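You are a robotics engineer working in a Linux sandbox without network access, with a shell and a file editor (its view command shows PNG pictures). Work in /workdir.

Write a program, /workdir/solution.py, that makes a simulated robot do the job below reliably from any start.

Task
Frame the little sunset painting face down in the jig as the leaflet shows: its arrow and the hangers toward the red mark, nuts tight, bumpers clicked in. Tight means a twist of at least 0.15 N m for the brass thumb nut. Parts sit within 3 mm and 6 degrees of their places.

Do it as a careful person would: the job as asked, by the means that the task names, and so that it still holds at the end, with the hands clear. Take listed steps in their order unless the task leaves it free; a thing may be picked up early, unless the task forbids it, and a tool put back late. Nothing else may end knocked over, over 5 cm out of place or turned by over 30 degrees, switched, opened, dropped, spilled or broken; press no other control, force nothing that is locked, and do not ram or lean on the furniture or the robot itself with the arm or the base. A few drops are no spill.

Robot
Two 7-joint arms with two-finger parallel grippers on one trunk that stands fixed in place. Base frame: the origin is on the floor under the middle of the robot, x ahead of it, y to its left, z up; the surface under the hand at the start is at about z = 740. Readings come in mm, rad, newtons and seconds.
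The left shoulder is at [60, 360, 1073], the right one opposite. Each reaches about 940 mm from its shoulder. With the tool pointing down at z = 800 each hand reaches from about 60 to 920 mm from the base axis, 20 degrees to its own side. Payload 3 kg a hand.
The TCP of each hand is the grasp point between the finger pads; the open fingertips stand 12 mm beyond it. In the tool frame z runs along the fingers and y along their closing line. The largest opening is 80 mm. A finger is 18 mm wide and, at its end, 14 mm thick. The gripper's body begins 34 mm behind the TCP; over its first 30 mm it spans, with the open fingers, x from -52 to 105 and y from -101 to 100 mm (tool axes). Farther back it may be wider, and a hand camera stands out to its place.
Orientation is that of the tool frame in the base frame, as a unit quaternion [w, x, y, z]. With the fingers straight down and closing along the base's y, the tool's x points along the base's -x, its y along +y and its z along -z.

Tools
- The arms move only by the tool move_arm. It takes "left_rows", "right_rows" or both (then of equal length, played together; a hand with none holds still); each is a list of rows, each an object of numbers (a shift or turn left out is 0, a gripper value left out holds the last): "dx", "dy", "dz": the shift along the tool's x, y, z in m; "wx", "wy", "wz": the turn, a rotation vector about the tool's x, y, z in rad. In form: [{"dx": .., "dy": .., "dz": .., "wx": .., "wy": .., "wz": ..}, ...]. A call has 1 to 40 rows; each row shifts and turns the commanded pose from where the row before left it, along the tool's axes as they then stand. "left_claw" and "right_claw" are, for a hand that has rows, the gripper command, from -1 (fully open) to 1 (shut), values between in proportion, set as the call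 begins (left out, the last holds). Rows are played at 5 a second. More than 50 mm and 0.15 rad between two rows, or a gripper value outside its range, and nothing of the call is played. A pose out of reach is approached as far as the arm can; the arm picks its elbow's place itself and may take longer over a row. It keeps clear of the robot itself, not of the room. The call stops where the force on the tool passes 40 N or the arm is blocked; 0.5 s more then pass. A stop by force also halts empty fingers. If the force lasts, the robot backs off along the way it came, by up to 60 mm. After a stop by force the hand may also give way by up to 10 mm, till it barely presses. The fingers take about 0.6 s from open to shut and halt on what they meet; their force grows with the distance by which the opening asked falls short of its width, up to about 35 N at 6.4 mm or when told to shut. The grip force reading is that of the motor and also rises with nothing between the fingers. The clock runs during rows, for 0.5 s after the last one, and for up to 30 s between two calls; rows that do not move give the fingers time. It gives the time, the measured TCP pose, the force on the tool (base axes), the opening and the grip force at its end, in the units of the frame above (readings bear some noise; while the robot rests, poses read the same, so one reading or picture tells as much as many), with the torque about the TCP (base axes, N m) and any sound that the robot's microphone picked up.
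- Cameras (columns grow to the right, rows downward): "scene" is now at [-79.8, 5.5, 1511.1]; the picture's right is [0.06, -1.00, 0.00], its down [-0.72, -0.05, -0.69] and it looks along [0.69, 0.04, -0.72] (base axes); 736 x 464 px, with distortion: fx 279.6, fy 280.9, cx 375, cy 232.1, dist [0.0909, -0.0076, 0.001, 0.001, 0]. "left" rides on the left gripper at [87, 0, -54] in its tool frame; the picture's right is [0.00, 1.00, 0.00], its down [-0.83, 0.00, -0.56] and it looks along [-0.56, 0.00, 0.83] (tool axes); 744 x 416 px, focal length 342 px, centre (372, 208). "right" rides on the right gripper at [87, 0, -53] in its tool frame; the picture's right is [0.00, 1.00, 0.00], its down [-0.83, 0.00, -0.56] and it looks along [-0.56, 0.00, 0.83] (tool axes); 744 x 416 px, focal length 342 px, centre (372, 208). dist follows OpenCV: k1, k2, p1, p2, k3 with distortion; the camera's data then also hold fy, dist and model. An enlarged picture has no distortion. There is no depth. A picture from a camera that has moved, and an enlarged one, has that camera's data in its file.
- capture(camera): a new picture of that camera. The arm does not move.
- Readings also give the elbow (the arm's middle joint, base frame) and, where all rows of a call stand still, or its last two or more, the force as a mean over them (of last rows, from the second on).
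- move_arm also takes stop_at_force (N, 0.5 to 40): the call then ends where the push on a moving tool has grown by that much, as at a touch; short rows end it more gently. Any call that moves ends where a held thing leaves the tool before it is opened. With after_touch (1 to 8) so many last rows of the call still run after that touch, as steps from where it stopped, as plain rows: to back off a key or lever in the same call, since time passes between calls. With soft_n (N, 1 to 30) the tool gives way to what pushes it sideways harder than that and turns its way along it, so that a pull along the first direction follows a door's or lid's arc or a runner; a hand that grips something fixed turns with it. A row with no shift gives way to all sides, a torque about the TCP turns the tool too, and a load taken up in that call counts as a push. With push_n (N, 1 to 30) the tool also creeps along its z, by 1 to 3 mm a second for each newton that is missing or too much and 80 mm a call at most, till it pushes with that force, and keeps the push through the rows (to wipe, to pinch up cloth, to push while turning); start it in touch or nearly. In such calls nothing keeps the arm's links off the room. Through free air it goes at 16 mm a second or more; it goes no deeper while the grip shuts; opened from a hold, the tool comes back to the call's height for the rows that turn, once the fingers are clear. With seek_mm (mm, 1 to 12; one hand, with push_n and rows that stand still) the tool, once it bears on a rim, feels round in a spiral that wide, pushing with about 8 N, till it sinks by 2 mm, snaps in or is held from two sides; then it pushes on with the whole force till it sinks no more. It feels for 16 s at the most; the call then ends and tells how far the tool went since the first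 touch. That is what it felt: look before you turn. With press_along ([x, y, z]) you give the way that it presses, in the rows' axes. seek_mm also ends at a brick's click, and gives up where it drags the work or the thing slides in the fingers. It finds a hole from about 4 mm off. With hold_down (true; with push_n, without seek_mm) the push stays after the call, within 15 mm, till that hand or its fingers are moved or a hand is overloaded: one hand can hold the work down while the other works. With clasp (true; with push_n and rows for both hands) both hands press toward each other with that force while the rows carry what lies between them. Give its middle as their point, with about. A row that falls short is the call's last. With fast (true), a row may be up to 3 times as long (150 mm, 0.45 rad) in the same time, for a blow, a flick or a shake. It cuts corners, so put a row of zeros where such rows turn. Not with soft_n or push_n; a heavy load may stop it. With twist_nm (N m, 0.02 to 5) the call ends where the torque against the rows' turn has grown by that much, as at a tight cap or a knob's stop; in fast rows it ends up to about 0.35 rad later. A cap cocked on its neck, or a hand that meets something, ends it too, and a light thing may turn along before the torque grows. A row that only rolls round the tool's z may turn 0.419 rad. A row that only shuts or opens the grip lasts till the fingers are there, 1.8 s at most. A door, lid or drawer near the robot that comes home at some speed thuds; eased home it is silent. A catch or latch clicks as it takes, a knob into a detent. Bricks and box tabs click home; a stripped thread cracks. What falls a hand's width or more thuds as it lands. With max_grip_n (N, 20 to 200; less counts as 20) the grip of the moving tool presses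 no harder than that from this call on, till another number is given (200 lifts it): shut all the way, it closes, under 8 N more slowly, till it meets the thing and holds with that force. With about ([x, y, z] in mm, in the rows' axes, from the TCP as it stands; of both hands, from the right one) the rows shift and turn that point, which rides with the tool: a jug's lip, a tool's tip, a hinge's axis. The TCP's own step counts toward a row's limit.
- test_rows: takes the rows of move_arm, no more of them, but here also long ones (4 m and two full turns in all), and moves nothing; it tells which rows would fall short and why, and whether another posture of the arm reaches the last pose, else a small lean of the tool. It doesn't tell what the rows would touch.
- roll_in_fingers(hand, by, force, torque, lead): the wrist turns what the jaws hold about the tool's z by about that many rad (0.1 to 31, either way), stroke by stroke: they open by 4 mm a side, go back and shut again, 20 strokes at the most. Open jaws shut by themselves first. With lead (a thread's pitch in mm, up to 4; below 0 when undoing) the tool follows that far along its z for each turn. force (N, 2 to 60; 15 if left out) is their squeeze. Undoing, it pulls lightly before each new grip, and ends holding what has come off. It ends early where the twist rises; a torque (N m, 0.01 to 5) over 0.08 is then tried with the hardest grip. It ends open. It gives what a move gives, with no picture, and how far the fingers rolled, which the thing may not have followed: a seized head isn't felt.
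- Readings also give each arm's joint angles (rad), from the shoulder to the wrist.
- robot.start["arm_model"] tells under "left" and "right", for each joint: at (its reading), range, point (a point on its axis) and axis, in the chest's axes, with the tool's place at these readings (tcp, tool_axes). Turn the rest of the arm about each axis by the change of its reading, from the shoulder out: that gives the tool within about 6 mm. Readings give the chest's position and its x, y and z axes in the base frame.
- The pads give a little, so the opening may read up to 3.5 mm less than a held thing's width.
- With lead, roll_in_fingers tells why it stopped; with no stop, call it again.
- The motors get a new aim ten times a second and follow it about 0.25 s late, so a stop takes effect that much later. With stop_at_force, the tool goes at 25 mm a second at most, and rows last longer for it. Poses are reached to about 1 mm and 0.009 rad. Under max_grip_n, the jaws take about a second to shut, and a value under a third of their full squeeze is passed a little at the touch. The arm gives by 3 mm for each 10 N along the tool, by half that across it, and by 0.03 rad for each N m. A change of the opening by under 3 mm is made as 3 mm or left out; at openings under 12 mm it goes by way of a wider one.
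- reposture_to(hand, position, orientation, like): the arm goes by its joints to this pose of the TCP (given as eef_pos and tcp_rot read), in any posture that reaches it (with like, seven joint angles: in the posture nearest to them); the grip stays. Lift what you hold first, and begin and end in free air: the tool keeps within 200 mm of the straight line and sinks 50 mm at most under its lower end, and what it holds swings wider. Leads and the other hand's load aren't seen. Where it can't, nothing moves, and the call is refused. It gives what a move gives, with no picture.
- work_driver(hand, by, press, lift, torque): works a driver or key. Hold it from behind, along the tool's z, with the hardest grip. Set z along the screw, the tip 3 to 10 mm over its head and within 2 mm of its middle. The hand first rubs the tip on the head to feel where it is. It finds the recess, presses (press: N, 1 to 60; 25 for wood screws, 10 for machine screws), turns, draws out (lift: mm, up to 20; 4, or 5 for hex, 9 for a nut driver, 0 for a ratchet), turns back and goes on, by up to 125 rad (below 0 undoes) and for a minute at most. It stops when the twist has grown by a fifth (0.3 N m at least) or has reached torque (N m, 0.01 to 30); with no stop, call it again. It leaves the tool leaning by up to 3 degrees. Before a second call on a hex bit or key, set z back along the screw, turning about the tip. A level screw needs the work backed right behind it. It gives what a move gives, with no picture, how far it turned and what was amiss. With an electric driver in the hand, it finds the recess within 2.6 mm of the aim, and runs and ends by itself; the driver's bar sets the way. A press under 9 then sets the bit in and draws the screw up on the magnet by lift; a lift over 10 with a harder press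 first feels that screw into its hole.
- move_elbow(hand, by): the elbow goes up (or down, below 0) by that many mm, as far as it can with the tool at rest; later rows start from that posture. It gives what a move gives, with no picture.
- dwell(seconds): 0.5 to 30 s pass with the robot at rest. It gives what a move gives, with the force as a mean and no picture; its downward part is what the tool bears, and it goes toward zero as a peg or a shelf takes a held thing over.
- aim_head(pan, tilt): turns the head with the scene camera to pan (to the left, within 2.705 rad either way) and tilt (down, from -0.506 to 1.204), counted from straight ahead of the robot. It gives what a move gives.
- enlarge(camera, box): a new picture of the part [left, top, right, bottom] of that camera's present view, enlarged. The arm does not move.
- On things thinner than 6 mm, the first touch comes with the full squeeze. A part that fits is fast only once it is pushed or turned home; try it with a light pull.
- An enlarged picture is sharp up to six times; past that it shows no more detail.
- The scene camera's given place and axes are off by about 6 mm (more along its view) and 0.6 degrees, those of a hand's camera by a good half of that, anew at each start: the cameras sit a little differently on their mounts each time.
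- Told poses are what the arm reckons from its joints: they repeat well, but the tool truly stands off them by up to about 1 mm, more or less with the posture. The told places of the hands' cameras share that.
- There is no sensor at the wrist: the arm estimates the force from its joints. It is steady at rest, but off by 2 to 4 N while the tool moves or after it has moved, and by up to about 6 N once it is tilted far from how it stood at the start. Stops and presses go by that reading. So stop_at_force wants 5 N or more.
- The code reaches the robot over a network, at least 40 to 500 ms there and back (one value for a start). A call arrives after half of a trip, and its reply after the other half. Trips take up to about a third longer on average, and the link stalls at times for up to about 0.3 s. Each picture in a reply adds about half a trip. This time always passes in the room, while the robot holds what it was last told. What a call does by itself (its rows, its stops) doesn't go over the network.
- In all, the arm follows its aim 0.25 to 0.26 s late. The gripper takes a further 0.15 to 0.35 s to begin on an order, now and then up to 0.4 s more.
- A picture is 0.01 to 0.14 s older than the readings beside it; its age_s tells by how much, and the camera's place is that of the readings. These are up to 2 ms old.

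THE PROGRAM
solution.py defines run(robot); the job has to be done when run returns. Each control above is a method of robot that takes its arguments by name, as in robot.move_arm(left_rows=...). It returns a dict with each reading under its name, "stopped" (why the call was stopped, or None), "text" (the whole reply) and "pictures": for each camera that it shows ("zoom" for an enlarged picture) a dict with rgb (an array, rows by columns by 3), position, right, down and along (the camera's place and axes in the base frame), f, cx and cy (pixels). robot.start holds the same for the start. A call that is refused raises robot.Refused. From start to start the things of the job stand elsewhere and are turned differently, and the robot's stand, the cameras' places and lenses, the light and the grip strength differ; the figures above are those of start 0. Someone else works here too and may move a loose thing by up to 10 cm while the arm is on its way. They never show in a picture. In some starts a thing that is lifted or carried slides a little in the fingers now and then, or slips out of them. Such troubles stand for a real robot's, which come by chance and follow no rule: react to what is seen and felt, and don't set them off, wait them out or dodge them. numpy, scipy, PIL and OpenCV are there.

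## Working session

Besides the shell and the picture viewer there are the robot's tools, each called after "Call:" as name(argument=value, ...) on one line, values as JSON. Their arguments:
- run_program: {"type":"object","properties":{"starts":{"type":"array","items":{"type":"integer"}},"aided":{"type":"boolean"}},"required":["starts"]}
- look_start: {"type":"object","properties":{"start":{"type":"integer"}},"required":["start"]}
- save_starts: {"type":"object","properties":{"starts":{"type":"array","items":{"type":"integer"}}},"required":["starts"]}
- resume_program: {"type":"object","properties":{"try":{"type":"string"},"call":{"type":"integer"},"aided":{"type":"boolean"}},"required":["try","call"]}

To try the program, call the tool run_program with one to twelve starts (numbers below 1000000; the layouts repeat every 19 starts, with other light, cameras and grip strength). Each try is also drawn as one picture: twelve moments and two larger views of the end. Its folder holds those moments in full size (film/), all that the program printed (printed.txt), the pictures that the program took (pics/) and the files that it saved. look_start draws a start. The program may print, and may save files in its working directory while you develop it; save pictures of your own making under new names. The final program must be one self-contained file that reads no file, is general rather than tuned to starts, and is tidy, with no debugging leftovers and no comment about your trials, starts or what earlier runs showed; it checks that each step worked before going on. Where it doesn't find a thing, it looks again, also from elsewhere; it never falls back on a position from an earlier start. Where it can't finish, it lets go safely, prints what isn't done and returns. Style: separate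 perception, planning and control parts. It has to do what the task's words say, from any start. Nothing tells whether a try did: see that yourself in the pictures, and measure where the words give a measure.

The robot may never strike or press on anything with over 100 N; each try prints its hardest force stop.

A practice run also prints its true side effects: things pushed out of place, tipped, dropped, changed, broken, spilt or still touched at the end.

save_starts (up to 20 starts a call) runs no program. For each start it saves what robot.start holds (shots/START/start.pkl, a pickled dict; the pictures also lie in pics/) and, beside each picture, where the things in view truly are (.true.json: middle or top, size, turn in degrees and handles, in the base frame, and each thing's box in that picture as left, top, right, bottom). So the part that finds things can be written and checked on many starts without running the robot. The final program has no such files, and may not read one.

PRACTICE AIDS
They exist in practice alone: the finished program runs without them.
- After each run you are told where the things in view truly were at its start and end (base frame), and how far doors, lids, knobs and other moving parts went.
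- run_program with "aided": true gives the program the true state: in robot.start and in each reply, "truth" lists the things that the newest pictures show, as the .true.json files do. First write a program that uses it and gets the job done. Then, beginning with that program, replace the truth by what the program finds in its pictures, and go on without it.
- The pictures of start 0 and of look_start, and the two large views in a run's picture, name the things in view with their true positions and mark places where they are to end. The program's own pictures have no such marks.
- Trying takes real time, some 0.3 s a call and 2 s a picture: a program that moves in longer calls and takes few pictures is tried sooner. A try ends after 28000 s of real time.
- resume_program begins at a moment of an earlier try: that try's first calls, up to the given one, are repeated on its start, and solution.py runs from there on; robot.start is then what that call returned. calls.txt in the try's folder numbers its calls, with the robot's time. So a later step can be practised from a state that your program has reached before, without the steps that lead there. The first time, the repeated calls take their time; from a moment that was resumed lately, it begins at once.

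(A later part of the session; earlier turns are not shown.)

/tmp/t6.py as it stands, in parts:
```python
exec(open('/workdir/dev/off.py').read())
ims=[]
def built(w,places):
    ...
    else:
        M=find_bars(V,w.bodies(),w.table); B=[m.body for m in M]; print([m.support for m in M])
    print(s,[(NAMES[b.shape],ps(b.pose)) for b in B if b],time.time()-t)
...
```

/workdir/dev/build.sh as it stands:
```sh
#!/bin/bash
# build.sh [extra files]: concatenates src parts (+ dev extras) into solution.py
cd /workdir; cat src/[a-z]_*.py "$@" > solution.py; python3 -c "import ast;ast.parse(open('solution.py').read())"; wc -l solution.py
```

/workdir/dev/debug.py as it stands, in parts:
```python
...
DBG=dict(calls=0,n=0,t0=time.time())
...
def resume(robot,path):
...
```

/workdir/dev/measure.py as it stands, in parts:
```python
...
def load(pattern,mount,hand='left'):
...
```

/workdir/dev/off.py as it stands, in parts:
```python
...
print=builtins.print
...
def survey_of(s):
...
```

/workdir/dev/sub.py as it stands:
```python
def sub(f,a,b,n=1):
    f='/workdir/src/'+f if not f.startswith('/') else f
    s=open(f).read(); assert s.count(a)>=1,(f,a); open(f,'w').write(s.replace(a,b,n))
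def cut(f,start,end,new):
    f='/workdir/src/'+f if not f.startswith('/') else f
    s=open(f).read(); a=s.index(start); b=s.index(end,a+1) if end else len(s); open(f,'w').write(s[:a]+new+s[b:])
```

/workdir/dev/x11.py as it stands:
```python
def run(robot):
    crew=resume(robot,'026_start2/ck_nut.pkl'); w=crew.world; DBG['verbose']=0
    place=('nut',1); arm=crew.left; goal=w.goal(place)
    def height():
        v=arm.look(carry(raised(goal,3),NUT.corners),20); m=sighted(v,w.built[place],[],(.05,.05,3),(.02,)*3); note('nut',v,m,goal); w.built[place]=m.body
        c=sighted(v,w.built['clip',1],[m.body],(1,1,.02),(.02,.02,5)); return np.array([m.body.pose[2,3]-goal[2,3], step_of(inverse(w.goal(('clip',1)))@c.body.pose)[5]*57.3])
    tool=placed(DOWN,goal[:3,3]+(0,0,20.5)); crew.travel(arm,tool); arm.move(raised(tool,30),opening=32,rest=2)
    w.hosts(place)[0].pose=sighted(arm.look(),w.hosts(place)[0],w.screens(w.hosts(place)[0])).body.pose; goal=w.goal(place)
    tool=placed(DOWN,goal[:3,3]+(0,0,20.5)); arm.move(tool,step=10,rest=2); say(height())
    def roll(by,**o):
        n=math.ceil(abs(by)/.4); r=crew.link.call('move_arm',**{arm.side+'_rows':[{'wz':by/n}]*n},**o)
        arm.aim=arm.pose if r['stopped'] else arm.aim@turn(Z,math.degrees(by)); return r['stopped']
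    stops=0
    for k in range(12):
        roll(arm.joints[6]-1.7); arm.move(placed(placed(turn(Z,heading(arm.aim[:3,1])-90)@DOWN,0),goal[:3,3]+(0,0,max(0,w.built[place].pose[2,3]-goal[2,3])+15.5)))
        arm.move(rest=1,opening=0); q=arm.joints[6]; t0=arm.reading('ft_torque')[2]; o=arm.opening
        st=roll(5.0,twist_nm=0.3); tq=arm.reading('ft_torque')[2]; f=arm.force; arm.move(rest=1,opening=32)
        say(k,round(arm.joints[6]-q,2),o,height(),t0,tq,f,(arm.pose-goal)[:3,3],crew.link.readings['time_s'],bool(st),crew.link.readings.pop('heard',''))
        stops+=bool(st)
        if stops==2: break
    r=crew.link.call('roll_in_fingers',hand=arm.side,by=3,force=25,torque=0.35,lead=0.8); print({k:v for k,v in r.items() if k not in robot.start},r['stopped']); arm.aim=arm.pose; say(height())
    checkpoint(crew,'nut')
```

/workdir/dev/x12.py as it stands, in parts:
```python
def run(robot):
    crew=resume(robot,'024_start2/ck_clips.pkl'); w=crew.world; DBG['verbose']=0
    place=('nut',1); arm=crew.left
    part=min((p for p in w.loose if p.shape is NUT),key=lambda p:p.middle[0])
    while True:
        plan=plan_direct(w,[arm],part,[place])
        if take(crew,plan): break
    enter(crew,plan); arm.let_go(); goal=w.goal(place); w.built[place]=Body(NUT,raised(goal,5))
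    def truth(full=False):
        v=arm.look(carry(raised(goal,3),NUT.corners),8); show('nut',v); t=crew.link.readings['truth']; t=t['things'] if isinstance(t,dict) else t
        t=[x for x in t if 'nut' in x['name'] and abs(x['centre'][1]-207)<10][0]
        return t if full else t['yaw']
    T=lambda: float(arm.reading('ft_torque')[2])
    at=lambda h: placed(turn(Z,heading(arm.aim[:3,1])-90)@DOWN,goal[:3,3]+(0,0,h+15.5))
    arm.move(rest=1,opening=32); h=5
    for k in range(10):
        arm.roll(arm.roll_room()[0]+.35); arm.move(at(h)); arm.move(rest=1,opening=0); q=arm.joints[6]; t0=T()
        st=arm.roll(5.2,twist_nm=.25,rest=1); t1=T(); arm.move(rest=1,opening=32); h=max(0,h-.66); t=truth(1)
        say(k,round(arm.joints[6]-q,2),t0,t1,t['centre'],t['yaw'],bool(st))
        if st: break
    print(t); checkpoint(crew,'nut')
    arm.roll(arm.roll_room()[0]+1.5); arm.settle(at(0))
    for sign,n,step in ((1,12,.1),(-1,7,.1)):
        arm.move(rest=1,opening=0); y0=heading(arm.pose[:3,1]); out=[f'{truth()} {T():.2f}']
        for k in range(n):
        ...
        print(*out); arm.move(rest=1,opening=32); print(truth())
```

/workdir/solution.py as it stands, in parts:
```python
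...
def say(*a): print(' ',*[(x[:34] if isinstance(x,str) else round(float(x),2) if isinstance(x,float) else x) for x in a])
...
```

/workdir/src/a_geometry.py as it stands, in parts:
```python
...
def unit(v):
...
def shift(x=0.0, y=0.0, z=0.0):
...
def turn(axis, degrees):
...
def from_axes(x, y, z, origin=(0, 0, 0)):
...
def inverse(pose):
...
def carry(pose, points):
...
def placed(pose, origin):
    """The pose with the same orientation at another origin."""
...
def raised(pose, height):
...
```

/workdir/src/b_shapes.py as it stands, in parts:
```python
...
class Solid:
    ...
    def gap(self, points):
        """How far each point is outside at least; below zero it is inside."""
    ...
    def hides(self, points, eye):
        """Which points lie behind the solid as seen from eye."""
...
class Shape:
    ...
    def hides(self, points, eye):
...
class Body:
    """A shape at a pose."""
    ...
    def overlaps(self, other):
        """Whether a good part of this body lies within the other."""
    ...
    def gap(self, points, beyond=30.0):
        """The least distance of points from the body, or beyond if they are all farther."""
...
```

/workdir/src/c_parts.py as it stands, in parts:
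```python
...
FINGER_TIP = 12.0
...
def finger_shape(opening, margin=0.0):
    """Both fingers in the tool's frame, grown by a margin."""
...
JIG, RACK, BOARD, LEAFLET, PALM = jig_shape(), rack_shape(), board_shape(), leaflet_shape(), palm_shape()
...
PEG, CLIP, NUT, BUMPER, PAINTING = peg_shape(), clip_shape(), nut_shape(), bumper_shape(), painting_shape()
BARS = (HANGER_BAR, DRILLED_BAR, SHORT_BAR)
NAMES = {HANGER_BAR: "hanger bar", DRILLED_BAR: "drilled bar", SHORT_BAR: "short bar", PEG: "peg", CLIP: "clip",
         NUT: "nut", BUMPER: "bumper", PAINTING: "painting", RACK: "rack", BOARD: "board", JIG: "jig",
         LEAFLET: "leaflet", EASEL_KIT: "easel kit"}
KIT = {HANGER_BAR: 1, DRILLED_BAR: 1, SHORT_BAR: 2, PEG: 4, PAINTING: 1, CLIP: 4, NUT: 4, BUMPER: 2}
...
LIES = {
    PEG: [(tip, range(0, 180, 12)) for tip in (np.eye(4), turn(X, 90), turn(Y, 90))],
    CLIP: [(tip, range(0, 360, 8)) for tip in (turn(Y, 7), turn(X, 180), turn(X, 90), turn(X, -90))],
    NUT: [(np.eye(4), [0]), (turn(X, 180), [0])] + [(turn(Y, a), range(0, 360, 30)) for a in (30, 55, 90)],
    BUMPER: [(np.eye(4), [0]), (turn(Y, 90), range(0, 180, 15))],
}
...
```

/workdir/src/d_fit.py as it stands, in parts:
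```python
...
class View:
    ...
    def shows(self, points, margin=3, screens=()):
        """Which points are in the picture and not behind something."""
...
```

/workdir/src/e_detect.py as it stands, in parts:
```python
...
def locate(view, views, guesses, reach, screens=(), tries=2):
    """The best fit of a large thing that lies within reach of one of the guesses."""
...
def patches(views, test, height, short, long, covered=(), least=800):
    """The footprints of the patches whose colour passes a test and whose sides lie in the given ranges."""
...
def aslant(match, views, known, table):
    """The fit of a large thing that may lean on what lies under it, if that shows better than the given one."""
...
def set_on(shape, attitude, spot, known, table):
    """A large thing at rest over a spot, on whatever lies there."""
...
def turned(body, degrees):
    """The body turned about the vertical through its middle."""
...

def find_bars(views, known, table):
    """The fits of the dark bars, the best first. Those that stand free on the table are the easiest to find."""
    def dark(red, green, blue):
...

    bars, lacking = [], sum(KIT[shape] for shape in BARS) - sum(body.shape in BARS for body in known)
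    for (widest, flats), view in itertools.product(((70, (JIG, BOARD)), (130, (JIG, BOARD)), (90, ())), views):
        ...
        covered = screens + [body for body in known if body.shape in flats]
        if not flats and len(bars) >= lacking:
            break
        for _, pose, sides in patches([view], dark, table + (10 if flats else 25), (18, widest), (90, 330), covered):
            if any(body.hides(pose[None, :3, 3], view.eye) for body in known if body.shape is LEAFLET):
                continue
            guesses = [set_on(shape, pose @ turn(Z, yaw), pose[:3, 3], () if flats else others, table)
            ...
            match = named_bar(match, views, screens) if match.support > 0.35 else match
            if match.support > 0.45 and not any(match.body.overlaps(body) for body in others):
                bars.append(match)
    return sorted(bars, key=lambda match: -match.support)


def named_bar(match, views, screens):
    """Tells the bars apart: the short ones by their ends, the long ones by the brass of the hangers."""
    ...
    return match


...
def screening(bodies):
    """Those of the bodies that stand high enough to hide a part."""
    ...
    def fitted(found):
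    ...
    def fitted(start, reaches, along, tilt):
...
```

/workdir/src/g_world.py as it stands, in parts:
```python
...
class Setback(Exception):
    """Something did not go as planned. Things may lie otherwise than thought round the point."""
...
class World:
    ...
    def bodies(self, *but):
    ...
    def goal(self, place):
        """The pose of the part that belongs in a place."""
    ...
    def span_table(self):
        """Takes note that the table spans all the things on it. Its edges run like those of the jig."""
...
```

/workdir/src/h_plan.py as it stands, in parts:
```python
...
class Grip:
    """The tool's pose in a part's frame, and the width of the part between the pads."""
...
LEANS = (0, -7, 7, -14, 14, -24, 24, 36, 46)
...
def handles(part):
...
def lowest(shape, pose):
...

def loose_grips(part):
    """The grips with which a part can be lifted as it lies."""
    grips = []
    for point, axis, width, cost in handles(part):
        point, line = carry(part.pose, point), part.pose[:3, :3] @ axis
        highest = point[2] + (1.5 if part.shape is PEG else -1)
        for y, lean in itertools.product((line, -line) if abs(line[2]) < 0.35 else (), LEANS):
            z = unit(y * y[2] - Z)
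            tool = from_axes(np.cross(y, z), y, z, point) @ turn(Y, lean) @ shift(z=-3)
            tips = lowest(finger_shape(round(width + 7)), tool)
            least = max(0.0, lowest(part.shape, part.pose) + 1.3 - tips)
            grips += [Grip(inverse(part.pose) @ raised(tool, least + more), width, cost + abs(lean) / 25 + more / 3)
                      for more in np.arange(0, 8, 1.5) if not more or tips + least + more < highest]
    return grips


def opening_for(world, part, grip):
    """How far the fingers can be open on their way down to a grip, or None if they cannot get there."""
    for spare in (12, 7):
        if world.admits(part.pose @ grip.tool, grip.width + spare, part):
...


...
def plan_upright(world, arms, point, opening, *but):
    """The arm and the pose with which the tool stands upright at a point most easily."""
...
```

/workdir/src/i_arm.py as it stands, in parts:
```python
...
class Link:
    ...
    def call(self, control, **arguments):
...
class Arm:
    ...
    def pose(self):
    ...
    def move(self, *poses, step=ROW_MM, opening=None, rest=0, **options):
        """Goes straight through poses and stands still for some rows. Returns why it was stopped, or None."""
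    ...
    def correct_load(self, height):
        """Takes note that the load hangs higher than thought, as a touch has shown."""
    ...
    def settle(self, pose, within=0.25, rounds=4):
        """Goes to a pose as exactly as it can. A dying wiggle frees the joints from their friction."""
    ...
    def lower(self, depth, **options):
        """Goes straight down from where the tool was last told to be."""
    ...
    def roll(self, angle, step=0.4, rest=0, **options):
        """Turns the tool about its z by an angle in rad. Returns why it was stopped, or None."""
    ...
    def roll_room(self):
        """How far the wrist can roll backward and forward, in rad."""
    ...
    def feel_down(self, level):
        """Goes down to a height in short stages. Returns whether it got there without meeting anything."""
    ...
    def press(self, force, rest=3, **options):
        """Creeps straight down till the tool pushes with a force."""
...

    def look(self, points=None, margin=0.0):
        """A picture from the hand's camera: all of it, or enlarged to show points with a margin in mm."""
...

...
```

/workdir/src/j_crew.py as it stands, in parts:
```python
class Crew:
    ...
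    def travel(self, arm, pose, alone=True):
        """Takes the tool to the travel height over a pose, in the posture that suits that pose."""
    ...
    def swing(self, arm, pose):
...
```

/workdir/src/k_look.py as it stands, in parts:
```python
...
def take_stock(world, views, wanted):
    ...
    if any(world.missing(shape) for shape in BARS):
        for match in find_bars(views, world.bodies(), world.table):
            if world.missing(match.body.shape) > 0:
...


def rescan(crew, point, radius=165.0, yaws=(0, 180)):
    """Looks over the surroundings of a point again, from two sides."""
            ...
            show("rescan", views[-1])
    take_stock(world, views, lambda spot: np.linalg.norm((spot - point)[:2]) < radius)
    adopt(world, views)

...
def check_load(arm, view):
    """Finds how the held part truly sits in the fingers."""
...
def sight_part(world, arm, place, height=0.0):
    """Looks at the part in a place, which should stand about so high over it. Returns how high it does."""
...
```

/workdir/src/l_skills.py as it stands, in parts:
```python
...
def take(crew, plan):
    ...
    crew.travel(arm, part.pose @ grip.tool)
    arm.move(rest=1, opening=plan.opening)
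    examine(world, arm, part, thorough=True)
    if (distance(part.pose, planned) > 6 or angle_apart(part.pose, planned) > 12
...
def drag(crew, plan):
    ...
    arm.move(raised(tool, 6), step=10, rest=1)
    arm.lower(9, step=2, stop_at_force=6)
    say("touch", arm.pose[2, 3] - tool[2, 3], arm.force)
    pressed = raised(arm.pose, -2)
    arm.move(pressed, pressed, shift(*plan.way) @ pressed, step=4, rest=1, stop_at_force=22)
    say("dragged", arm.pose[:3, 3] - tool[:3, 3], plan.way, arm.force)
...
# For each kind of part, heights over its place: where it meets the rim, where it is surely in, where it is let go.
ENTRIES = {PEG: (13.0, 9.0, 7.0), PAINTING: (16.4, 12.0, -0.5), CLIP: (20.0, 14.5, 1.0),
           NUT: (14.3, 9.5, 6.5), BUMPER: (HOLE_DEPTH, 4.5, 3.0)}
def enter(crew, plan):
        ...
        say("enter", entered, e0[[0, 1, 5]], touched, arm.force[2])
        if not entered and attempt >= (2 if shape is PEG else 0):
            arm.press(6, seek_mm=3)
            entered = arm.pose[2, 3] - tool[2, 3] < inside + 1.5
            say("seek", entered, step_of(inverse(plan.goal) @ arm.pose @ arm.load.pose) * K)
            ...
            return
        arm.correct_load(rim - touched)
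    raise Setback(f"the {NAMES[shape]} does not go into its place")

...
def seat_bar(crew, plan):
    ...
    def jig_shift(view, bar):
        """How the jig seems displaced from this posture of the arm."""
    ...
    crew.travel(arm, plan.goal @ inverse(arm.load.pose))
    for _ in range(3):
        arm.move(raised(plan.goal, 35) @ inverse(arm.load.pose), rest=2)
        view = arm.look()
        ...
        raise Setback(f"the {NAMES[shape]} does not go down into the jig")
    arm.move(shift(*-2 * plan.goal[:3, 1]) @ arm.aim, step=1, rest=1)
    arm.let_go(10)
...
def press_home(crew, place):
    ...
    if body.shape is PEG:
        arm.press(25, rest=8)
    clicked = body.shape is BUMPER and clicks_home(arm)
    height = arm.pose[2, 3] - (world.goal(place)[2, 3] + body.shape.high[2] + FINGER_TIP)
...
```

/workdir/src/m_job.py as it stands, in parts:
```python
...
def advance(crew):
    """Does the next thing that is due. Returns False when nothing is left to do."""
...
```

```bash
cd /workdir; cat > /tmp/p4.py <<'EOF'
import sys; sys.path.insert(0,'/workdir/dev')
from sub import sub,cut
sub('e_detect.py',"def find_bars(views, known, table):","def find_bars(views, known, table, wanted):")
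sub('e_detect.py',"""            if any(body.hides(pose[None, :3, 3], view.eye) for body in known if body.shape is LEAFLET):
""","""            if not wanted(pose[:3, 3]) or any(body.hides(pose[None, :3, 3], view.eye) for body in known if body.shape is LEAFLET):
""")
sub('k_look.py',"find_bars(views, world.bodies(), world.table)","find_bars(views, world.bodies(), world.table, wanted)")
sub('k_look.py',"lambda spot: np.linalg.norm((spot - point)[:2]) < radius)","lambda spot: np.linalg.norm((spot - point)[:2]) < radius and world.top.gap(spot[None])[0] < 45)")
sub('/tmp/t6.py',"find_bars(V,w.bodies(),w.table)","find_bars(V,w.bodies(),w.table,lambda s: w.top.gap(s[None])[0]<45)")
EOF
python3 /tmp/p4.py; python3 /tmp/t6.py
```

```text
[np.float64(0.7094565011483033)]
24 [('drilled bar', '[481.36  53.47 758.01] [-90.2  -3.  -10.9]')] 1.736647129058838
[np.float64(0.5099831825639809)]
27 [('short bar', '[323.35 117.81 736.34] [90.2  0.6 22.7]')] 4.4476165771484375
25 [('painting', '[628.88   4.09 764.16] [-0.  -7.2 -0.1]')] 0.9110159873962402
```

View /tmp/o.png

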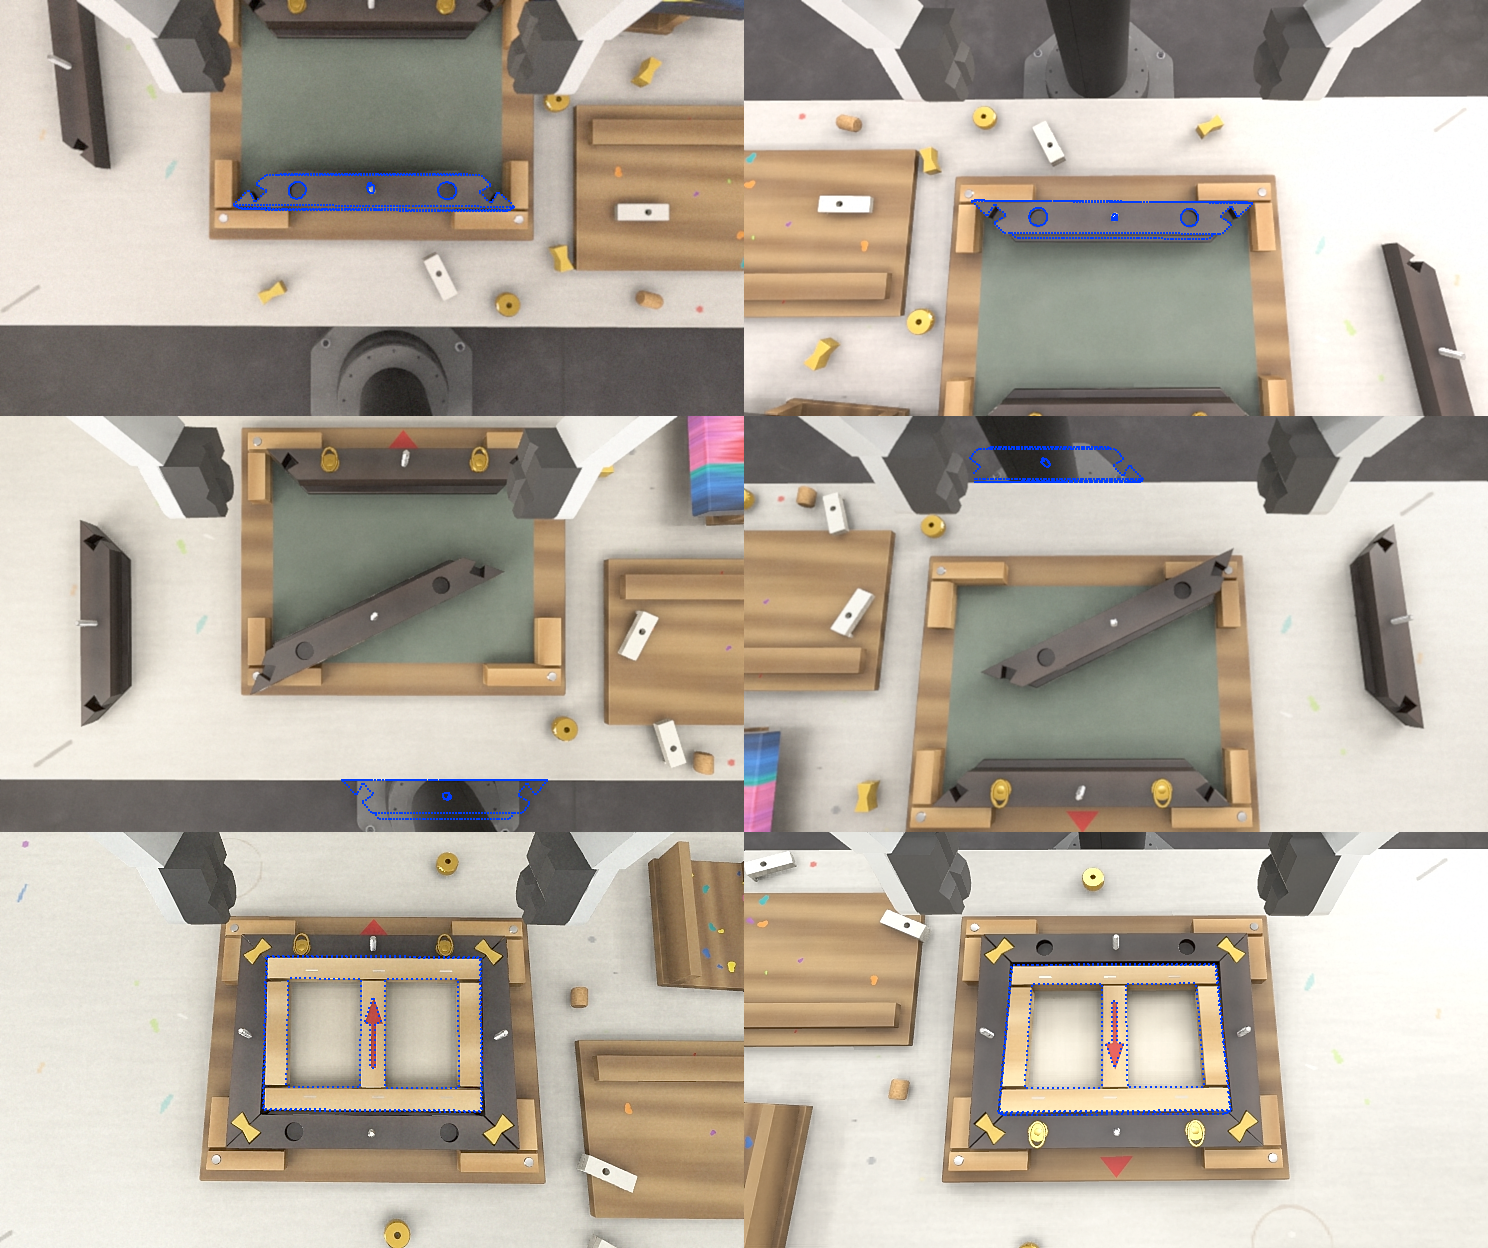

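```bash
cd /workdir; cat > /tmp/p5.py <<'EOF'
import sys; sys.path.insert(0,'/workdir/dev')
from sub import sub,cut
sub('e_detect.py',"""        if not flats and len(bars) >= lacking:""","""        if not flats and sum(bar.support > 0.6 for bar in bars) >= lacking:""")
sub('e_detect.py',"""            if match.support > 0.45 and not any(match.body.overlaps(body) for body in others):
""","""            print(match.support,match.balance,match.body.middle)
            if (match.support > 0.45 and match.balance > 0.4 and wanted(match.body.middle)
                    and not any(map(match.body.overlaps, others))):
""")
sub('k_look.py',"world.top.gap(spot[None])[0] < 45","world.top.gap(spot[None])[0] < 30")
sub('/tmp/t6.py',"<45","<30")
EOF
python3 /tmp/p5.py; python3 /tmp/t6.py; cat > /tmp/t7.py <<'EOF'
exec(open('/workdir/dev/off.py').read())
for s in range(19):
    crew,V=survey_of(s); V=list(V.values()); w=crew.world
    V=V[1:] if s==16 else V
    V=[V[0]]+V[2:14]; tops=[v for v in V[1:] if v.pose[2,2]<-0.85]; slants=[v for v in V if v not in tops]
    t=time.time(); out=[]; print=lambda *a: out.append(f"{a[0]:.2f}/{a[1]:.2f}")
    M=find_bars(tops+slants,[b for b in w.bodies() if b.shape not in (*BARS,*LIES)],w.table,w.about_jig)
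    builtins.print(s,[NAMES[m.body.shape][:2] for m in M],*out,f"{time.time()-t:.1f}")
EOF
python3 /tmp/t7.py
```

```text
0.7094565011483033 0.9266770359765335 [500.96  54.3  775.08]
[np.float64(0.7094565011483033)]
24 [('drilled bar', '[481.36  53.47 758.01] [-90.2  -3.  -10.9]')] 1.8837356567382812
0.6492304081583862 0.8331657240246254 [476.95 182.11 778.35]
[np.float64(0.6492304081583862)]
27 [('drilled bar', '[459.7  175.19 760.17] [-64.3   3.9  -7.5]')] 1.714524507522583
25 [('painting', '[628.88   4.09 764.16] [-0.  -7.2 -0.1]')] 1.0101892948150635
0 ['sh', 'dr', 'ha', 'sh'] 0.65/0.96 0.65/0.94 0.73/0.95 0.71/0.93 0.15/0.72 0.31/0.11 0.39/0.19 0.12/0.79 0.15/0.72 0.31/0.11 0.39/0.19 0.12/0.79 19.0
1 ['dr', 'sh', 'ha', 'sh'] 0.71/0.96 0.70/0.96 0.16/0.54 0.80/0.90 0.34/0.06 0.77/0.94 0.15/0.67 0.49/0.16 0.15/0.61 0.48/0.16 0.15/0.70 0.79/0.93 0.16/0.54 0.34/0.06 0.15/0.67 0.49/0.16 0.15/0.61 0.48/0.16 0.15/0.70 37.7
2 ['sh', 'dr', 'ha', 'sh'] 0.78/0.94 0.79/0.98 0.77/0.97 0.80/0.97 0.18/0.50 0.15/0.68 0.38/0.19 0.19/0.49 0.18/0.50 0.15/0.68 0.38/0.19 0.19/0.49 23.9
3 ['dr', 'sh', 'ha', 'sh'] 0.78/0.94 0.76/0.92 0.51/0.27 0.73/0.90 0.78/0.87 0.21/0.42 0.21/0.43 0.22/0.46 0.42/0.30 0.21/0.42 0.34/0.39 0.31/0.33 0.21/0.43 0.22/0.46 25.3
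4 ['sh', 'sh', 'dr', 'ha'] 0.72/0.96 0.73/0.95 0.75/0.96 0.45/0.29 0.74/0.98 0.21/0.86 0.24/0.62 0.21/0.88 0.37/0.37 0.20/0.62 0.15/0.93 0.22/0.44 0.49/0.19 0.51/0.21 0.45/0.29 0.21/0.86 0.24/0.62 0.21/0.88 0.37/0.37 0.20/0.62 0.15/0.93 0.22/0.44 43.7
5 ['dr', 'dr', 'sh', 'sh', 'ha'] 0.70/0.97 0.77/0.96 0.74/0.89 0.77/0.95 0.76/0.92 0.46/0.07 0.53/0.20 0.48/0.17 0.46/0.07 0.53/0.20 0.48/0.17 17.1
6 ['sh', 'sh', 'ha', 'dr', 'dr'] 0.80/0.96 0.80/0.96 0.81/0.98 0.82/0.96 0.86/0.90 0.20/0.53 0.82/0.97 0.14/0.54 0.46/0.14 0.23/0.55 0.20/0.53 0.14/0.54 0.46/0.14 0.23/0.55 23.4
7 ['dr', 'sh', 'sh', 'ha'] 0.64/0.92 0.71/0.97 0.68/0.82 0.69/0.94 0.20/0.48 0.19/0.62 0.20/0.48 0.19/0.62 14.5
8 ['dr', 'sh', 'ha', 'sh'] 0.74/0.96 0.72/0.96 0.76/0.97 0.42/0.21 0.61/0.85 0.18/0.72 0.18/0.55 0.17/0.62 0.42/0.21 0.36/0.39 0.18/0.72 0.54/0.09 0.54/0.16 0.28/0.17 0.05/0.56 0.18/0.55 0.17/0.62 26.2
9 ['dr', 'sh', 'ha', 'sh'] 0.76/0.96 0.71/0.95 0.71/0.92 0.21/0.64 0.78/0.98 0.16/0.89 0.30/0.10 0.41/0.20 0.06/0.75 0.15/0.74 0.39/0.20 0.16/0.72 0.16/0.89 0.30/0.10 0.41/0.20 0.06/0.75 0.15/0.74 0.39/0.20 0.16/0.72 32.9
10 ['dr', 'ha', 'sh', 'sh'] 0.72/0.95 0.72/0.98 0.77/0.92 0.67/0.92 0.76/0.98 0.19/0.33 0.40/0.10 0.38/0.15 0.21/0.48 0.19/0.33 0.40/0.10 0.38/0.15 0.21/0.48 22.7
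11 ['sh', 'dr', 'ha', 'sh'] 0.78/0.93 0.73/0.97 0.11/0.58 0.66/0.88 0.74/0.91 0.18/0.84 0.12/0.87 0.16/0.75 0.11/0.58 0.18/0.84 0.12/0.87 0.16/0.75 19.6
12 ['dr', 'sh', 'ha', 'sh'] 0.73/0.96 0.77/0.96 0.76/0.98 0.77/0.90 0.15/0.59 0.46/0.09 0.46/0.12 0.15/0.54 0.15/0.59 0.46/0.09 0.46/0.12 0.15/0.54 19.7
13 ['dr', 'sh', 'ha', 'sh'] 0.75/0.95 0.73/0.96 0.78/0.95 0.76/0.90 0.25/0.78 0.36/0.24 0.16/0.78 0.34/0.21 0.17/0.46 0.25/0.78 0.49/0.17 0.33/0.25 0.36/0.24 0.16/0.78 0.34/0.21 0.17/0.46 28.0
14 ['dr', 'ha', 'sh', 'sh'] 0.80/0.90 0.71/0.86 0.25/0.58 0.78/0.99 0.81/0.97 0.27/0.47 0.17/0.38 0.39/0.30 0.27/0.45 0.27/0.47 0.17/0.38 0.33/0.33 0.39/0.30 0.27/0.45 26.3
15 ['dr', 'sh', 'sh', 'ha'] 0.78/0.98 0.79/0.99 0.83/0.95 0.42/0.31 0.81/0.97 0.16/0.74 0.39/0.08 0.41/0.15 0.42/0.31 0.16/0.74 0.39/0.08 0.41/0.15 18.7
16 ['dr', 'sh', 'sh', 'ha'] 0.71/0.92 0.76/0.95 0.75/0.94 0.49/0.29 0.68/0.83 0.18/0.58 0.54/0.25 0.20/0.27 0.20/0.65 0.50/0.15 0.49/0.26 0.18/0.58 0.54/0.23 0.52/0.19 0.54/0.25 0.20/0.27 0.20/0.65 29.4
17 ['sh', 'dr', 'sh', 'ha'] 0.71/0.96 0.75/0.96 0.74/0.95 0.09/0.62 0.80/0.93 0.77/0.93 0.21/0.88 0.28/0.14 0.17/0.61 0.18/0.73 0.09/0.62 0.77/0.93 0.21/0.88 0.28/0.14 0.17/0.61 0.18/0.73 28.8
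18 ['sh', 'dr', 'ha', 'sh'] 0.74/0.94 0.75/0.97 0.73/0.94 0.74/0.95 0.25/0.61 0.14/0.69 0.22/0.74 0.45/0.21 0.25/0.61 0.34/0.37 0.32/0.24 0.14/0.69 0.22/0.74 0.45/0.21 23.6
```

```bash
cd /workdir; cat > /tmp/p6.py <<'EOF'
import sys; sys.path.insert(0,'/workdir/dev')
from sub import sub,cut
cut('e_detect.py','    bars, lacking = [], sum(KIT','def named_bar(','''    def fitted(view, pose, sides, ground):
        screens = screening(others)
        guesses = [set_on(shape, pose @ turn(Z, yaw), pose[:3, 3], ground, table)
                   for shape in (HANGER_BAR, SHORT_BAR) for yaw in (90, 270)]
        guesses = [turned(guess, yaw) for guess in guesses for yaw in np.arange(-9, 10, 1.5)]
        match = locate(view, views, guesses, max(sides[0] / 2, abs(230 - sides[1]) / 2) + 8, screens, tries=4)
        match = aslant(match, views, others, table) if 0.15 < match.support < 0.65 else match
        return named_bar(match, views, screens) if match.support > 0.35 else match

    bars, others = [], list(known)
    leaflets = [body for body in known if body.shape is LEAFLET]
    for widest, height, flats in ((70, 10, (JIG, BOARD)), (130, 10, (JIG, BOARD)), (90, 25, ())):
        for view in views if sum(body.shape in BARS for body in others) < 4 else ():
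            covered = screening(others) + [body for body in known if body.shape in flats]
            for _, pose, sides in patches([view], dark, table + height, (18, widest), (90, 330), covered):
                if wanted(pose[:3, 3]) and view.shows(pose[None, :3, 3], screens=leaflets)[0]:
                    match = fitted(view, pose, sides, () if flats else others)
                    if (match.support > 0.45 and match.balance > 0.6 and wanted(match.body.middle)
                            and not any(map(match.body.overlaps, others))):
                        bars.append(match)
                        others.append(match.body)
    return sorted(bars, key=lambda match: -match.support)


''')
sub('e_detect.py',"for view in views if sum(body.shape in BARS for body in others) < 4 else ():","for view in views if any(sum(body.shape is shape for body in others) < KIT[shape] for shape in BARS) else ():")

# loose grips
cut('h_plan.py','def loose_grips(','def opening_for(','''def loose_grips(part):
    """The grips with which a part can be lifted as it lies."""
    grips = []
    for point, axis, width, cost in handles(part):
        point, line = carry(part.pose, point), part.pose[:3, :3] @ axis
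        highest = point[2] + (1.5 if part.shape is PEG else -1)
        if abs(line[2]) < 0.2:
            highest, line = highest - abs(line[2]) * width / 2, unit(line * (1, 1, 0))
        for y, lean in itertools.product((line, -line) if abs(line[2]) < 0.35 else (), LEANS):
            z = unit(y * y[2] - Z)
            tool = from_axes(np.cross(y, z), y, z, point) @ turn(Y, lean) @ shift(z=-3)
            tips = lowest(finger_shape(round(width + 7)), tool)
            least = max(0.0, lowest(part.shape, part.pose) + 1.3 - tips)
            grips += [Grip(inverse(part.pose) @ raised(tool, least + more), width, cost + abs(lean) / 25 + more / 3)
                      for more in np.arange(0, 8, 1.5) if tips + least + more < highest + 1.5 * (more == 0)]
    return grips


''')
sub('l_skills.py','''        arm.move(rest=1, opening=plan.opening)
        raise Setback(f"the fingers missed the {NAMES[part.shape]}", part.middle)''','''        arm.move(rest=1, opening=min(plan.opening, arm.opening + 6))
        raise Setback(f"the fingers missed the {NAMES[part.shape]}", part.middle)''')
# drag
sub('l_skills.py','''    arm.lower(9, step=2, stop_at_force=6)
    say("touch", arm.pose[2, 3] - tool[2, 3], arm.force)
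    pressed = raised(arm.pose, -2)
    arm.move(pressed, pressed, shift(*plan.way) @ pressed, step=4, rest=1, stop_at_force=22)''','''    arm.feel_down(tool[2, 3] - 3)
    say("touch", arm.pose[2, 3] - tool[2, 3], arm.aim[2, 3] - tool[2, 3], arm.force)
    arm.move(shift(*plan.way) @ arm.aim, step=4, rest=1, stop_at_force=22)''')
sub('l_skills.py','''        arm.press(25, rest=8)
''','''        arm.press(8, rest=4)
        arm.press(24, rest=6)
''')
# entering
sub('l_skills.py',"PAINTING: (16.4, 12.0, -0.5)","PAINTING: (16.4, 2.5, -0.5)")
sub('l_skills.py','''        if not entered and attempt >= (2 if shape is PEG else 0):
            arm.press(6, seek_mm=3)
''','''        if not entered and attempt >= (2 if shape is PEG else 0):
            arm.wiggle(7) if shape is PAINTING else arm.press(6, seek_mm=3)
''')
sub('l_skills.py','''        arm.correct_load(rim - touched)
    raise''','''        if shape is not PAINTING:
            arm.correct_load(rim - touched)
    raise''')
sub('i_arm.py','''    def look(self''','''    def wiggle(self, force):
        """Pushes down with a force while the tool circles a little, and rolls to and fro."""
        here, turns = self.pose, np.linspace(0, 4 * math.pi, 24)
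        poses = [shift(*(1 + a / 8) * np.array([math.cos(a), math.sin(a), 0])) @ here @ turn(Z, 0.6 * math.sin(2.5 * a))
                 for a in turns]
        self.aim = here
        self.move(*poses, here, rest=8, push_n=force, press_along=(-here[2, :3]).tolist())

    def look(self''')
# bars
cut('l_skills.py','    for _ in range(3):\n        arm.move(raised(plan.goal, 35)','    arm.move(shift(*-2 * plan.goal','''    for tolerance in (2, 3, 4):
        arm.move(raised(plan.goal, 35) @ inverse(arm.load.pose), rest=2)
        view = arm.look()
        check_load(arm, view)
        tool = jig_shift(view, Body(shape, view.tool @ arm.load.pose)) @ plan.goal @ inverse(arm.load.pose)
        arm.move(raised(tool, 25))
        arm.settle(raised(tool, 24))
        arm.lower(arm.pose[2, 3] - tool[2, 3] + 1.5, step=3, stop_at_force=12)
        say("down", arm.pose[2, 3] - tool[2, 3], arm.force)
        if arm.pose[2, 3] - tool[2, 3] < tolerance:
            break
    else:
        raise Setback(f"the {NAMES[shape]} does not go down into the jig", plan.goal[:3, 3])
''')
EOF
python3 /tmp/p6.py; sed -i 's/print=lambda.*$/pass/' /tmp/t7.py; python3 /tmp/t6.py; python3 /tmp/t7.py | tr '\n' ';'
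```

```text
[np.float64(0.7094565011483033)]
24 [('drilled bar', '[481.36  53.47 758.01] [-90.2  -3.  -10.9]')] 1.7238428592681885
[np.float64(0.6492304081583862)]
27 [('drilled bar', '[459.7  175.19 760.17] [-64.3   3.9  -7.5]')] 5.363070249557495
25 [('painting', '[628.88   4.09 764.16] [-0.  -7.2 -0.1]')] 0.8923401832580566
0 ['sh', 'dr', 'ha', 'sh'] 11.6;1 ['dr', 'sh', 'ha', 'sh'] 18.6;2 ['sh', 'dr', 'ha', 'sh'] 13.8;3 ['dr', 'sh', 'ha', 'sh'] 13.9;4 ['sh', 'sh', 'dr', 'ha'] 26.3;5 ['sh', 'dr', 'sh', 'ha'] 11.2;6 ['sh', 'sh', 'ha', 'dr'] 15.6;7 ['dr', 'sh', 'sh', 'ha'] 9.8;8 ['dr', 'sh', 'ha', 'sh'] 12.9;9 ['dr', 'sh', 'ha', 'sh'] 21.8;10 ['dr', 'ha', 'sh', 'sh'] 17.2;11 ['sh', 'dr', 'ha', 'sh'] 14.8;12 ['dr', 'sh', 'ha', 'sh'] 14.6;13 ['dr', 'sh', 'ha', 'sh'] 17.8;14 ['dr', 'ha', 'sh', 'sh'] 18.8;15 ['dr', 'sh', 'sh', 'ha'] 11.2;16 ['dr', 'sh', 'sh', 'ha'] 14.0;17 ['sh', 'sh', 'dr', 'ha'] 17.7;18 ['sh', 'dr', 'ha', 'sh'] 14.3;
```

```bash
cd /workdir; cat > dev/x13.py <<'EOF'
def run(robot):
    DBG['loud']=0; DBG['verbose']=0
    crew=resume(robot,'036_start29/ck_clips.pkl'); w=crew.world
    for a in crew.arms: a.mishaps=getattr(a,'mishaps',[])
    w.span_table()
    def tr(p):
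        c=[t for t in crew.link.readings.get('truth',[]) if 'nut' in str(t.get('name','')) ]
        key=lambda t: np.linalg.norm(np.array(t.get('middle',t.get('top')))[:2]-p[:2])
        t=min(c,key=key) if c else None
        return t and {k:v for k,v in t.items() if k not in('box','size','handles','name')}
    for k in range(3):
        while not any(b.shape is NUT and p not in w.fast for p,b in w.built.items()):
            try: advance(crew)
            except Setback as e: print('Setback',e); rescan(crew,e.point) if e.point is not None else 0
        place=next(p for p,b in w.built.items() if b.shape is NUT and p not in w.fast)
        nut=w.built[place]; P=w.goal(place)[:3,3]; grip=(3.5+FINGER_TIP)*Z; wide=33
        arm,tool=plan_upright(w,crew.arms,nut.pose[:3,3]+grip,wide,nut)
        crew.travel(arm,tool); arm.move(raised(tool,35),opening=wide,rest=2)
        h=sight_part(w,arm,place,nut.pose[2,3]-P[2]-2); builtins.print('nut',place,arm.side,'h',round(h,2),tr(P))
        def hold(h,back=True):
            if back: arm.roll(arm.roll_room()[0]+0.35)
            arm.move(placed(swing(arm.aim[:3,2],-Z)@arm.aim,P+grip+max(h,0)*Z),step=12)
        if k<2:
            hold(h,False)
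            for i in range(4):
                t=time.time(); t0=crew.link.readings['time_s']
                r=crew.link.call('roll_in_fingers',hand=arm.side,by=31,lead=0.8,torque=(0.2,0.3)[k],force=(15,30)[k]); arm.aim=arm.pose
                builtins.print(' rif',r['stopped'],'|',[l[:260] for l in r['text'].split('\n') if 'roll' in l or 'twist' in l],round(time.time()-t),round(r['time_s']-t0),round(arm.pose[2,3]-P[2]-grip[2],2),tr(P))
                if r['stopped'] and i>0: break
        else:
            for i in range(9):
                hold(h); arm.move(rest=1,opening=0); a=arm.twist; st=arm.roll(5.2,twist_nm=0.4); b=arm.twist; h-=0.65
                builtins.print(' stroke',st and st[:40],a,b,tr(P)); arm.move(rest=1,opening=wide)
        hold(0); T=[]
        for i in range(8): arm.roll(0.1,rest=2); T.append(arm.twist)
        builtins.print(' open',np.array(T)); T=[]; arm.move(rest=1,opening=0)
        for i in range(10): arm.roll(0.1,rest=2); T.append(arm.twist)
        builtins.print(' shut',np.array(T),tr(P))
        T=[crew.link.call('dwell',seconds=s)[f'{arm.side}_ft_torque'][2] for s in (0.5,0.5,0.5,2,2,2)]; builtins.print(' dwell',T)
        arm.move(rest=1,opening=wide)
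        T=[crew.link.call('dwell',seconds=s)[f'{arm.side}_ft_torque'][2] for s in (0.5,0.5,0.5,2,2,2)]; builtins.print(' dwell open',T)
        arm.lower(-35,step=12,rest=2); builtins.print(' h',sight_part(w,arm,place,-1)); w.fast.add(place)
EOF
dev/build.sh dev/debug.py dev/x13.py; ls runs | tail -8
```

```text
2938 solution.py
035_start2
035_start6
036_start21
036_start24
036_start25
036_start27
036_start29
036_start32
```

Call:
resume_program(try="036_start29", call=544, aided=true)

```text
start 29: the program crashed; ended at 1068 s after 31 calls; force stops 0; side effects: none; picture: runs/037_start29/film.png
truly, at the start (base frame, mm): hanger frame bar middle [726.0, 446.0, 760.0], turned 3.0 degrees; drilled frame bar middle [715.0, 300.0, 760.0], turned -8.0 degrees; short frame bar middle [606.0, 366.0, 760.0], turned -1.0 degrees; short frame bar middle [766.0, 568.0, 760.0], turned -15.0 degrees; yellow bow-tie peg middle [522.0, 107.0, 746.0], turned 155.0 degrees; white canvas clip middle [528.0, 266.0, 743.0], turned 132.0 degrees; yellow bow-tie peg middle [586.0, -101.0, 754.0], turned -25.0 degrees; white canvas clip middle [541.0, -212.0, 748.0], turned -103.0 degrees; yellow bow-tie peg middle [550.0, -358.0, 746.0], turned -166.0 degrees; white canvas clip middle [740.0, -79.0, 743.0], turned -154.0 degrees; yellow bow-tie peg middle [813.0, -363.0, 746.0], turned 133.0 degrees; white canvas clip middle [500.0, -88.0, 743.0], turned -84.0 degrees; little sunset painting middle [803.0, -237.0, 780.0], turned -91.0 degrees; brass thumb nut middle [533.0, 56.0, 745.0], turned -105.0 degrees; brass thumb nut middle [635.0, -370.0, 745.0], turned 3.0 degrees; brass thumb nut middle [489.0, -243.0, 745.0], turned -59.0 degrees
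truly, at the end (base frame, mm): hanger frame bar middle [749.0, 105.0, 772.0], turned 90.0 degrees; drilled frame bar middle [601.0, 105.0, 772.0], turned -90.0 degrees; short frame bar middle [675.0, 205.0, 772.0], turned 180.0 degrees; short frame bar middle [676.0, 4.0, 772.0], turned 0.0 degrees; white canvas clip middle [747.0, 105.0, 773.0], turned 90.0 degrees; yellow bow-tie peg middle [600.0, 206.0, 766.0], turned -135.0 degrees; white canvas clip middle [674.0, 204.0, 773.0], turned 179.0 degrees; yellow bow-tie peg middle [750.0, 4.0, 766.0], turned -134.0 degrees; white canvas clip middle [675.0, 5.0, 773.0], turned 0.0 degrees; yellow bow-tie peg middle [601.0, 4.0, 766.0], turned 135.0 degrees; white canvas clip middle [602.0, 104.0, 773.0], turned -89.0 degrees; little sunset painting middle [676.0, 104.0, 765.0], turned 90.0 degrees; brass thumb nut middle [533.0, 56.0, 745.0], turned -105.0 degrees; brass thumb nut middle [676.0, 1.0, 789.0], turned 92.0 degrees; brass thumb nut middle [489.0, -243.0, 745.0], turned -59.0 degrees; brass thumb nut middle [509.0, -366.0, 745.0], turned -96.0 degrees
Traceback (most recent call last):
  File "solution.py", line 2915, in run
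    h=sight_part(w,arm,place,nut.pose[2,3]-P[2]-2); builtins.print('nut',place,arm.side,'h',round(h,2),tr(P))
                                                                                                       ~~^^^
  File "solution.py", line 2905, in tr
    t=min(c,key=key) if c else None
      ~~~^^^^^^^^^^^
  File "solution.py", line 2904, in <lambda>
    key=lambda t: np.linalg.norm(np.array(t.get('middle',t.get('top')))[:2]-p[:2])
                                 ~~~~~~~~~~~~~~~~~~~~~~~~~~~~~~~~~~~~~~^^^^
IndexError: too many indices for array: array is 0-dimensional, but 1 were indexed
```

```bash
cd /workdir; f=$(ls shots/*/pics/*scene*.true.json shots/*/*.true.json 2>/dev/null | head -1); python3 -c "
import json,sys
d=json.load(open('$f')); print(type(d)); d=d if isinstance(d,list) else list(d.values())[0]; print([t for t in d if 'nut' in str(t)][:1])"; cat runs/037_start29/log.txt
```

```text
<class 'dict'>
[544 d125] nut [ 636. -370.  746.] right lean 0 w22 -> ('nut', 3)
  closed 20.7 21.8 [ 0.01 -0.    0.18]
  enter True [-0.19 -0.09 -0.14] 10.07 -0.8
  seated 4.61Traceback (most recent call last):
  File "<string>", line 3, in <module>
    d=json.load(open('shots/0/pics/000_scene.true.json')); print(type(d)); d=d if isinstance(d,list) else list(d.values())[0]; print([t for t in d if 'nut' in str(t)][:1])
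                                                                                                                                                 ^
TypeError: 'float' object is not iterable
```

```bash
cd /workdir; python3 -c "
import json
d=json.load(open('shots/0/pics/000_scene.true.json')); print({k:(str(v)[:420]) for k,v in d.items()})"
```

```text
{'time_s': '0.0', 'things': "[{'name': 'hanger frame bar', 'centre': [761.0, 553.0, 760.0], 'size': [231.0, 32.0, 41.0], 'yaw': -4.0, 'tilt': 0, 'foot_top_z': [740.0, 781.0]}, {'name': 'drilled frame bar', 'centre': [746.0, 415.0, 760.0], 'size': [231.0, 32.0, 41.0], 'yaw': 2.0, 'tilt': 0, 'foot_top_z': [740.0, 781.0], 'box': [276, 214, 289, 234]}, {'name': 'short frame bar', 'centre': [646.0, 483.0, 760.0], 'size': [180.0, 32.0, 41.0], 'yaw': 1"}
```

```bash
cd /workdir; python3 - <<'EOF'
import sys; sys.path.insert(0,'/workdir/dev')
from sub import sub
sub('/workdir/dev/x13.py',"t.get('middle',t.get('top'))","t['centre']")
sub('/workdir/dev/x13.py',"return t and {k:v for k,v in t.items() if k not in('box','size','handles','name')}","return t and (t['centre'][2],t['yaw'])")
EOF
dev/build.sh dev/debug.py dev/x13.py
```

```text
2938 solution.py
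```

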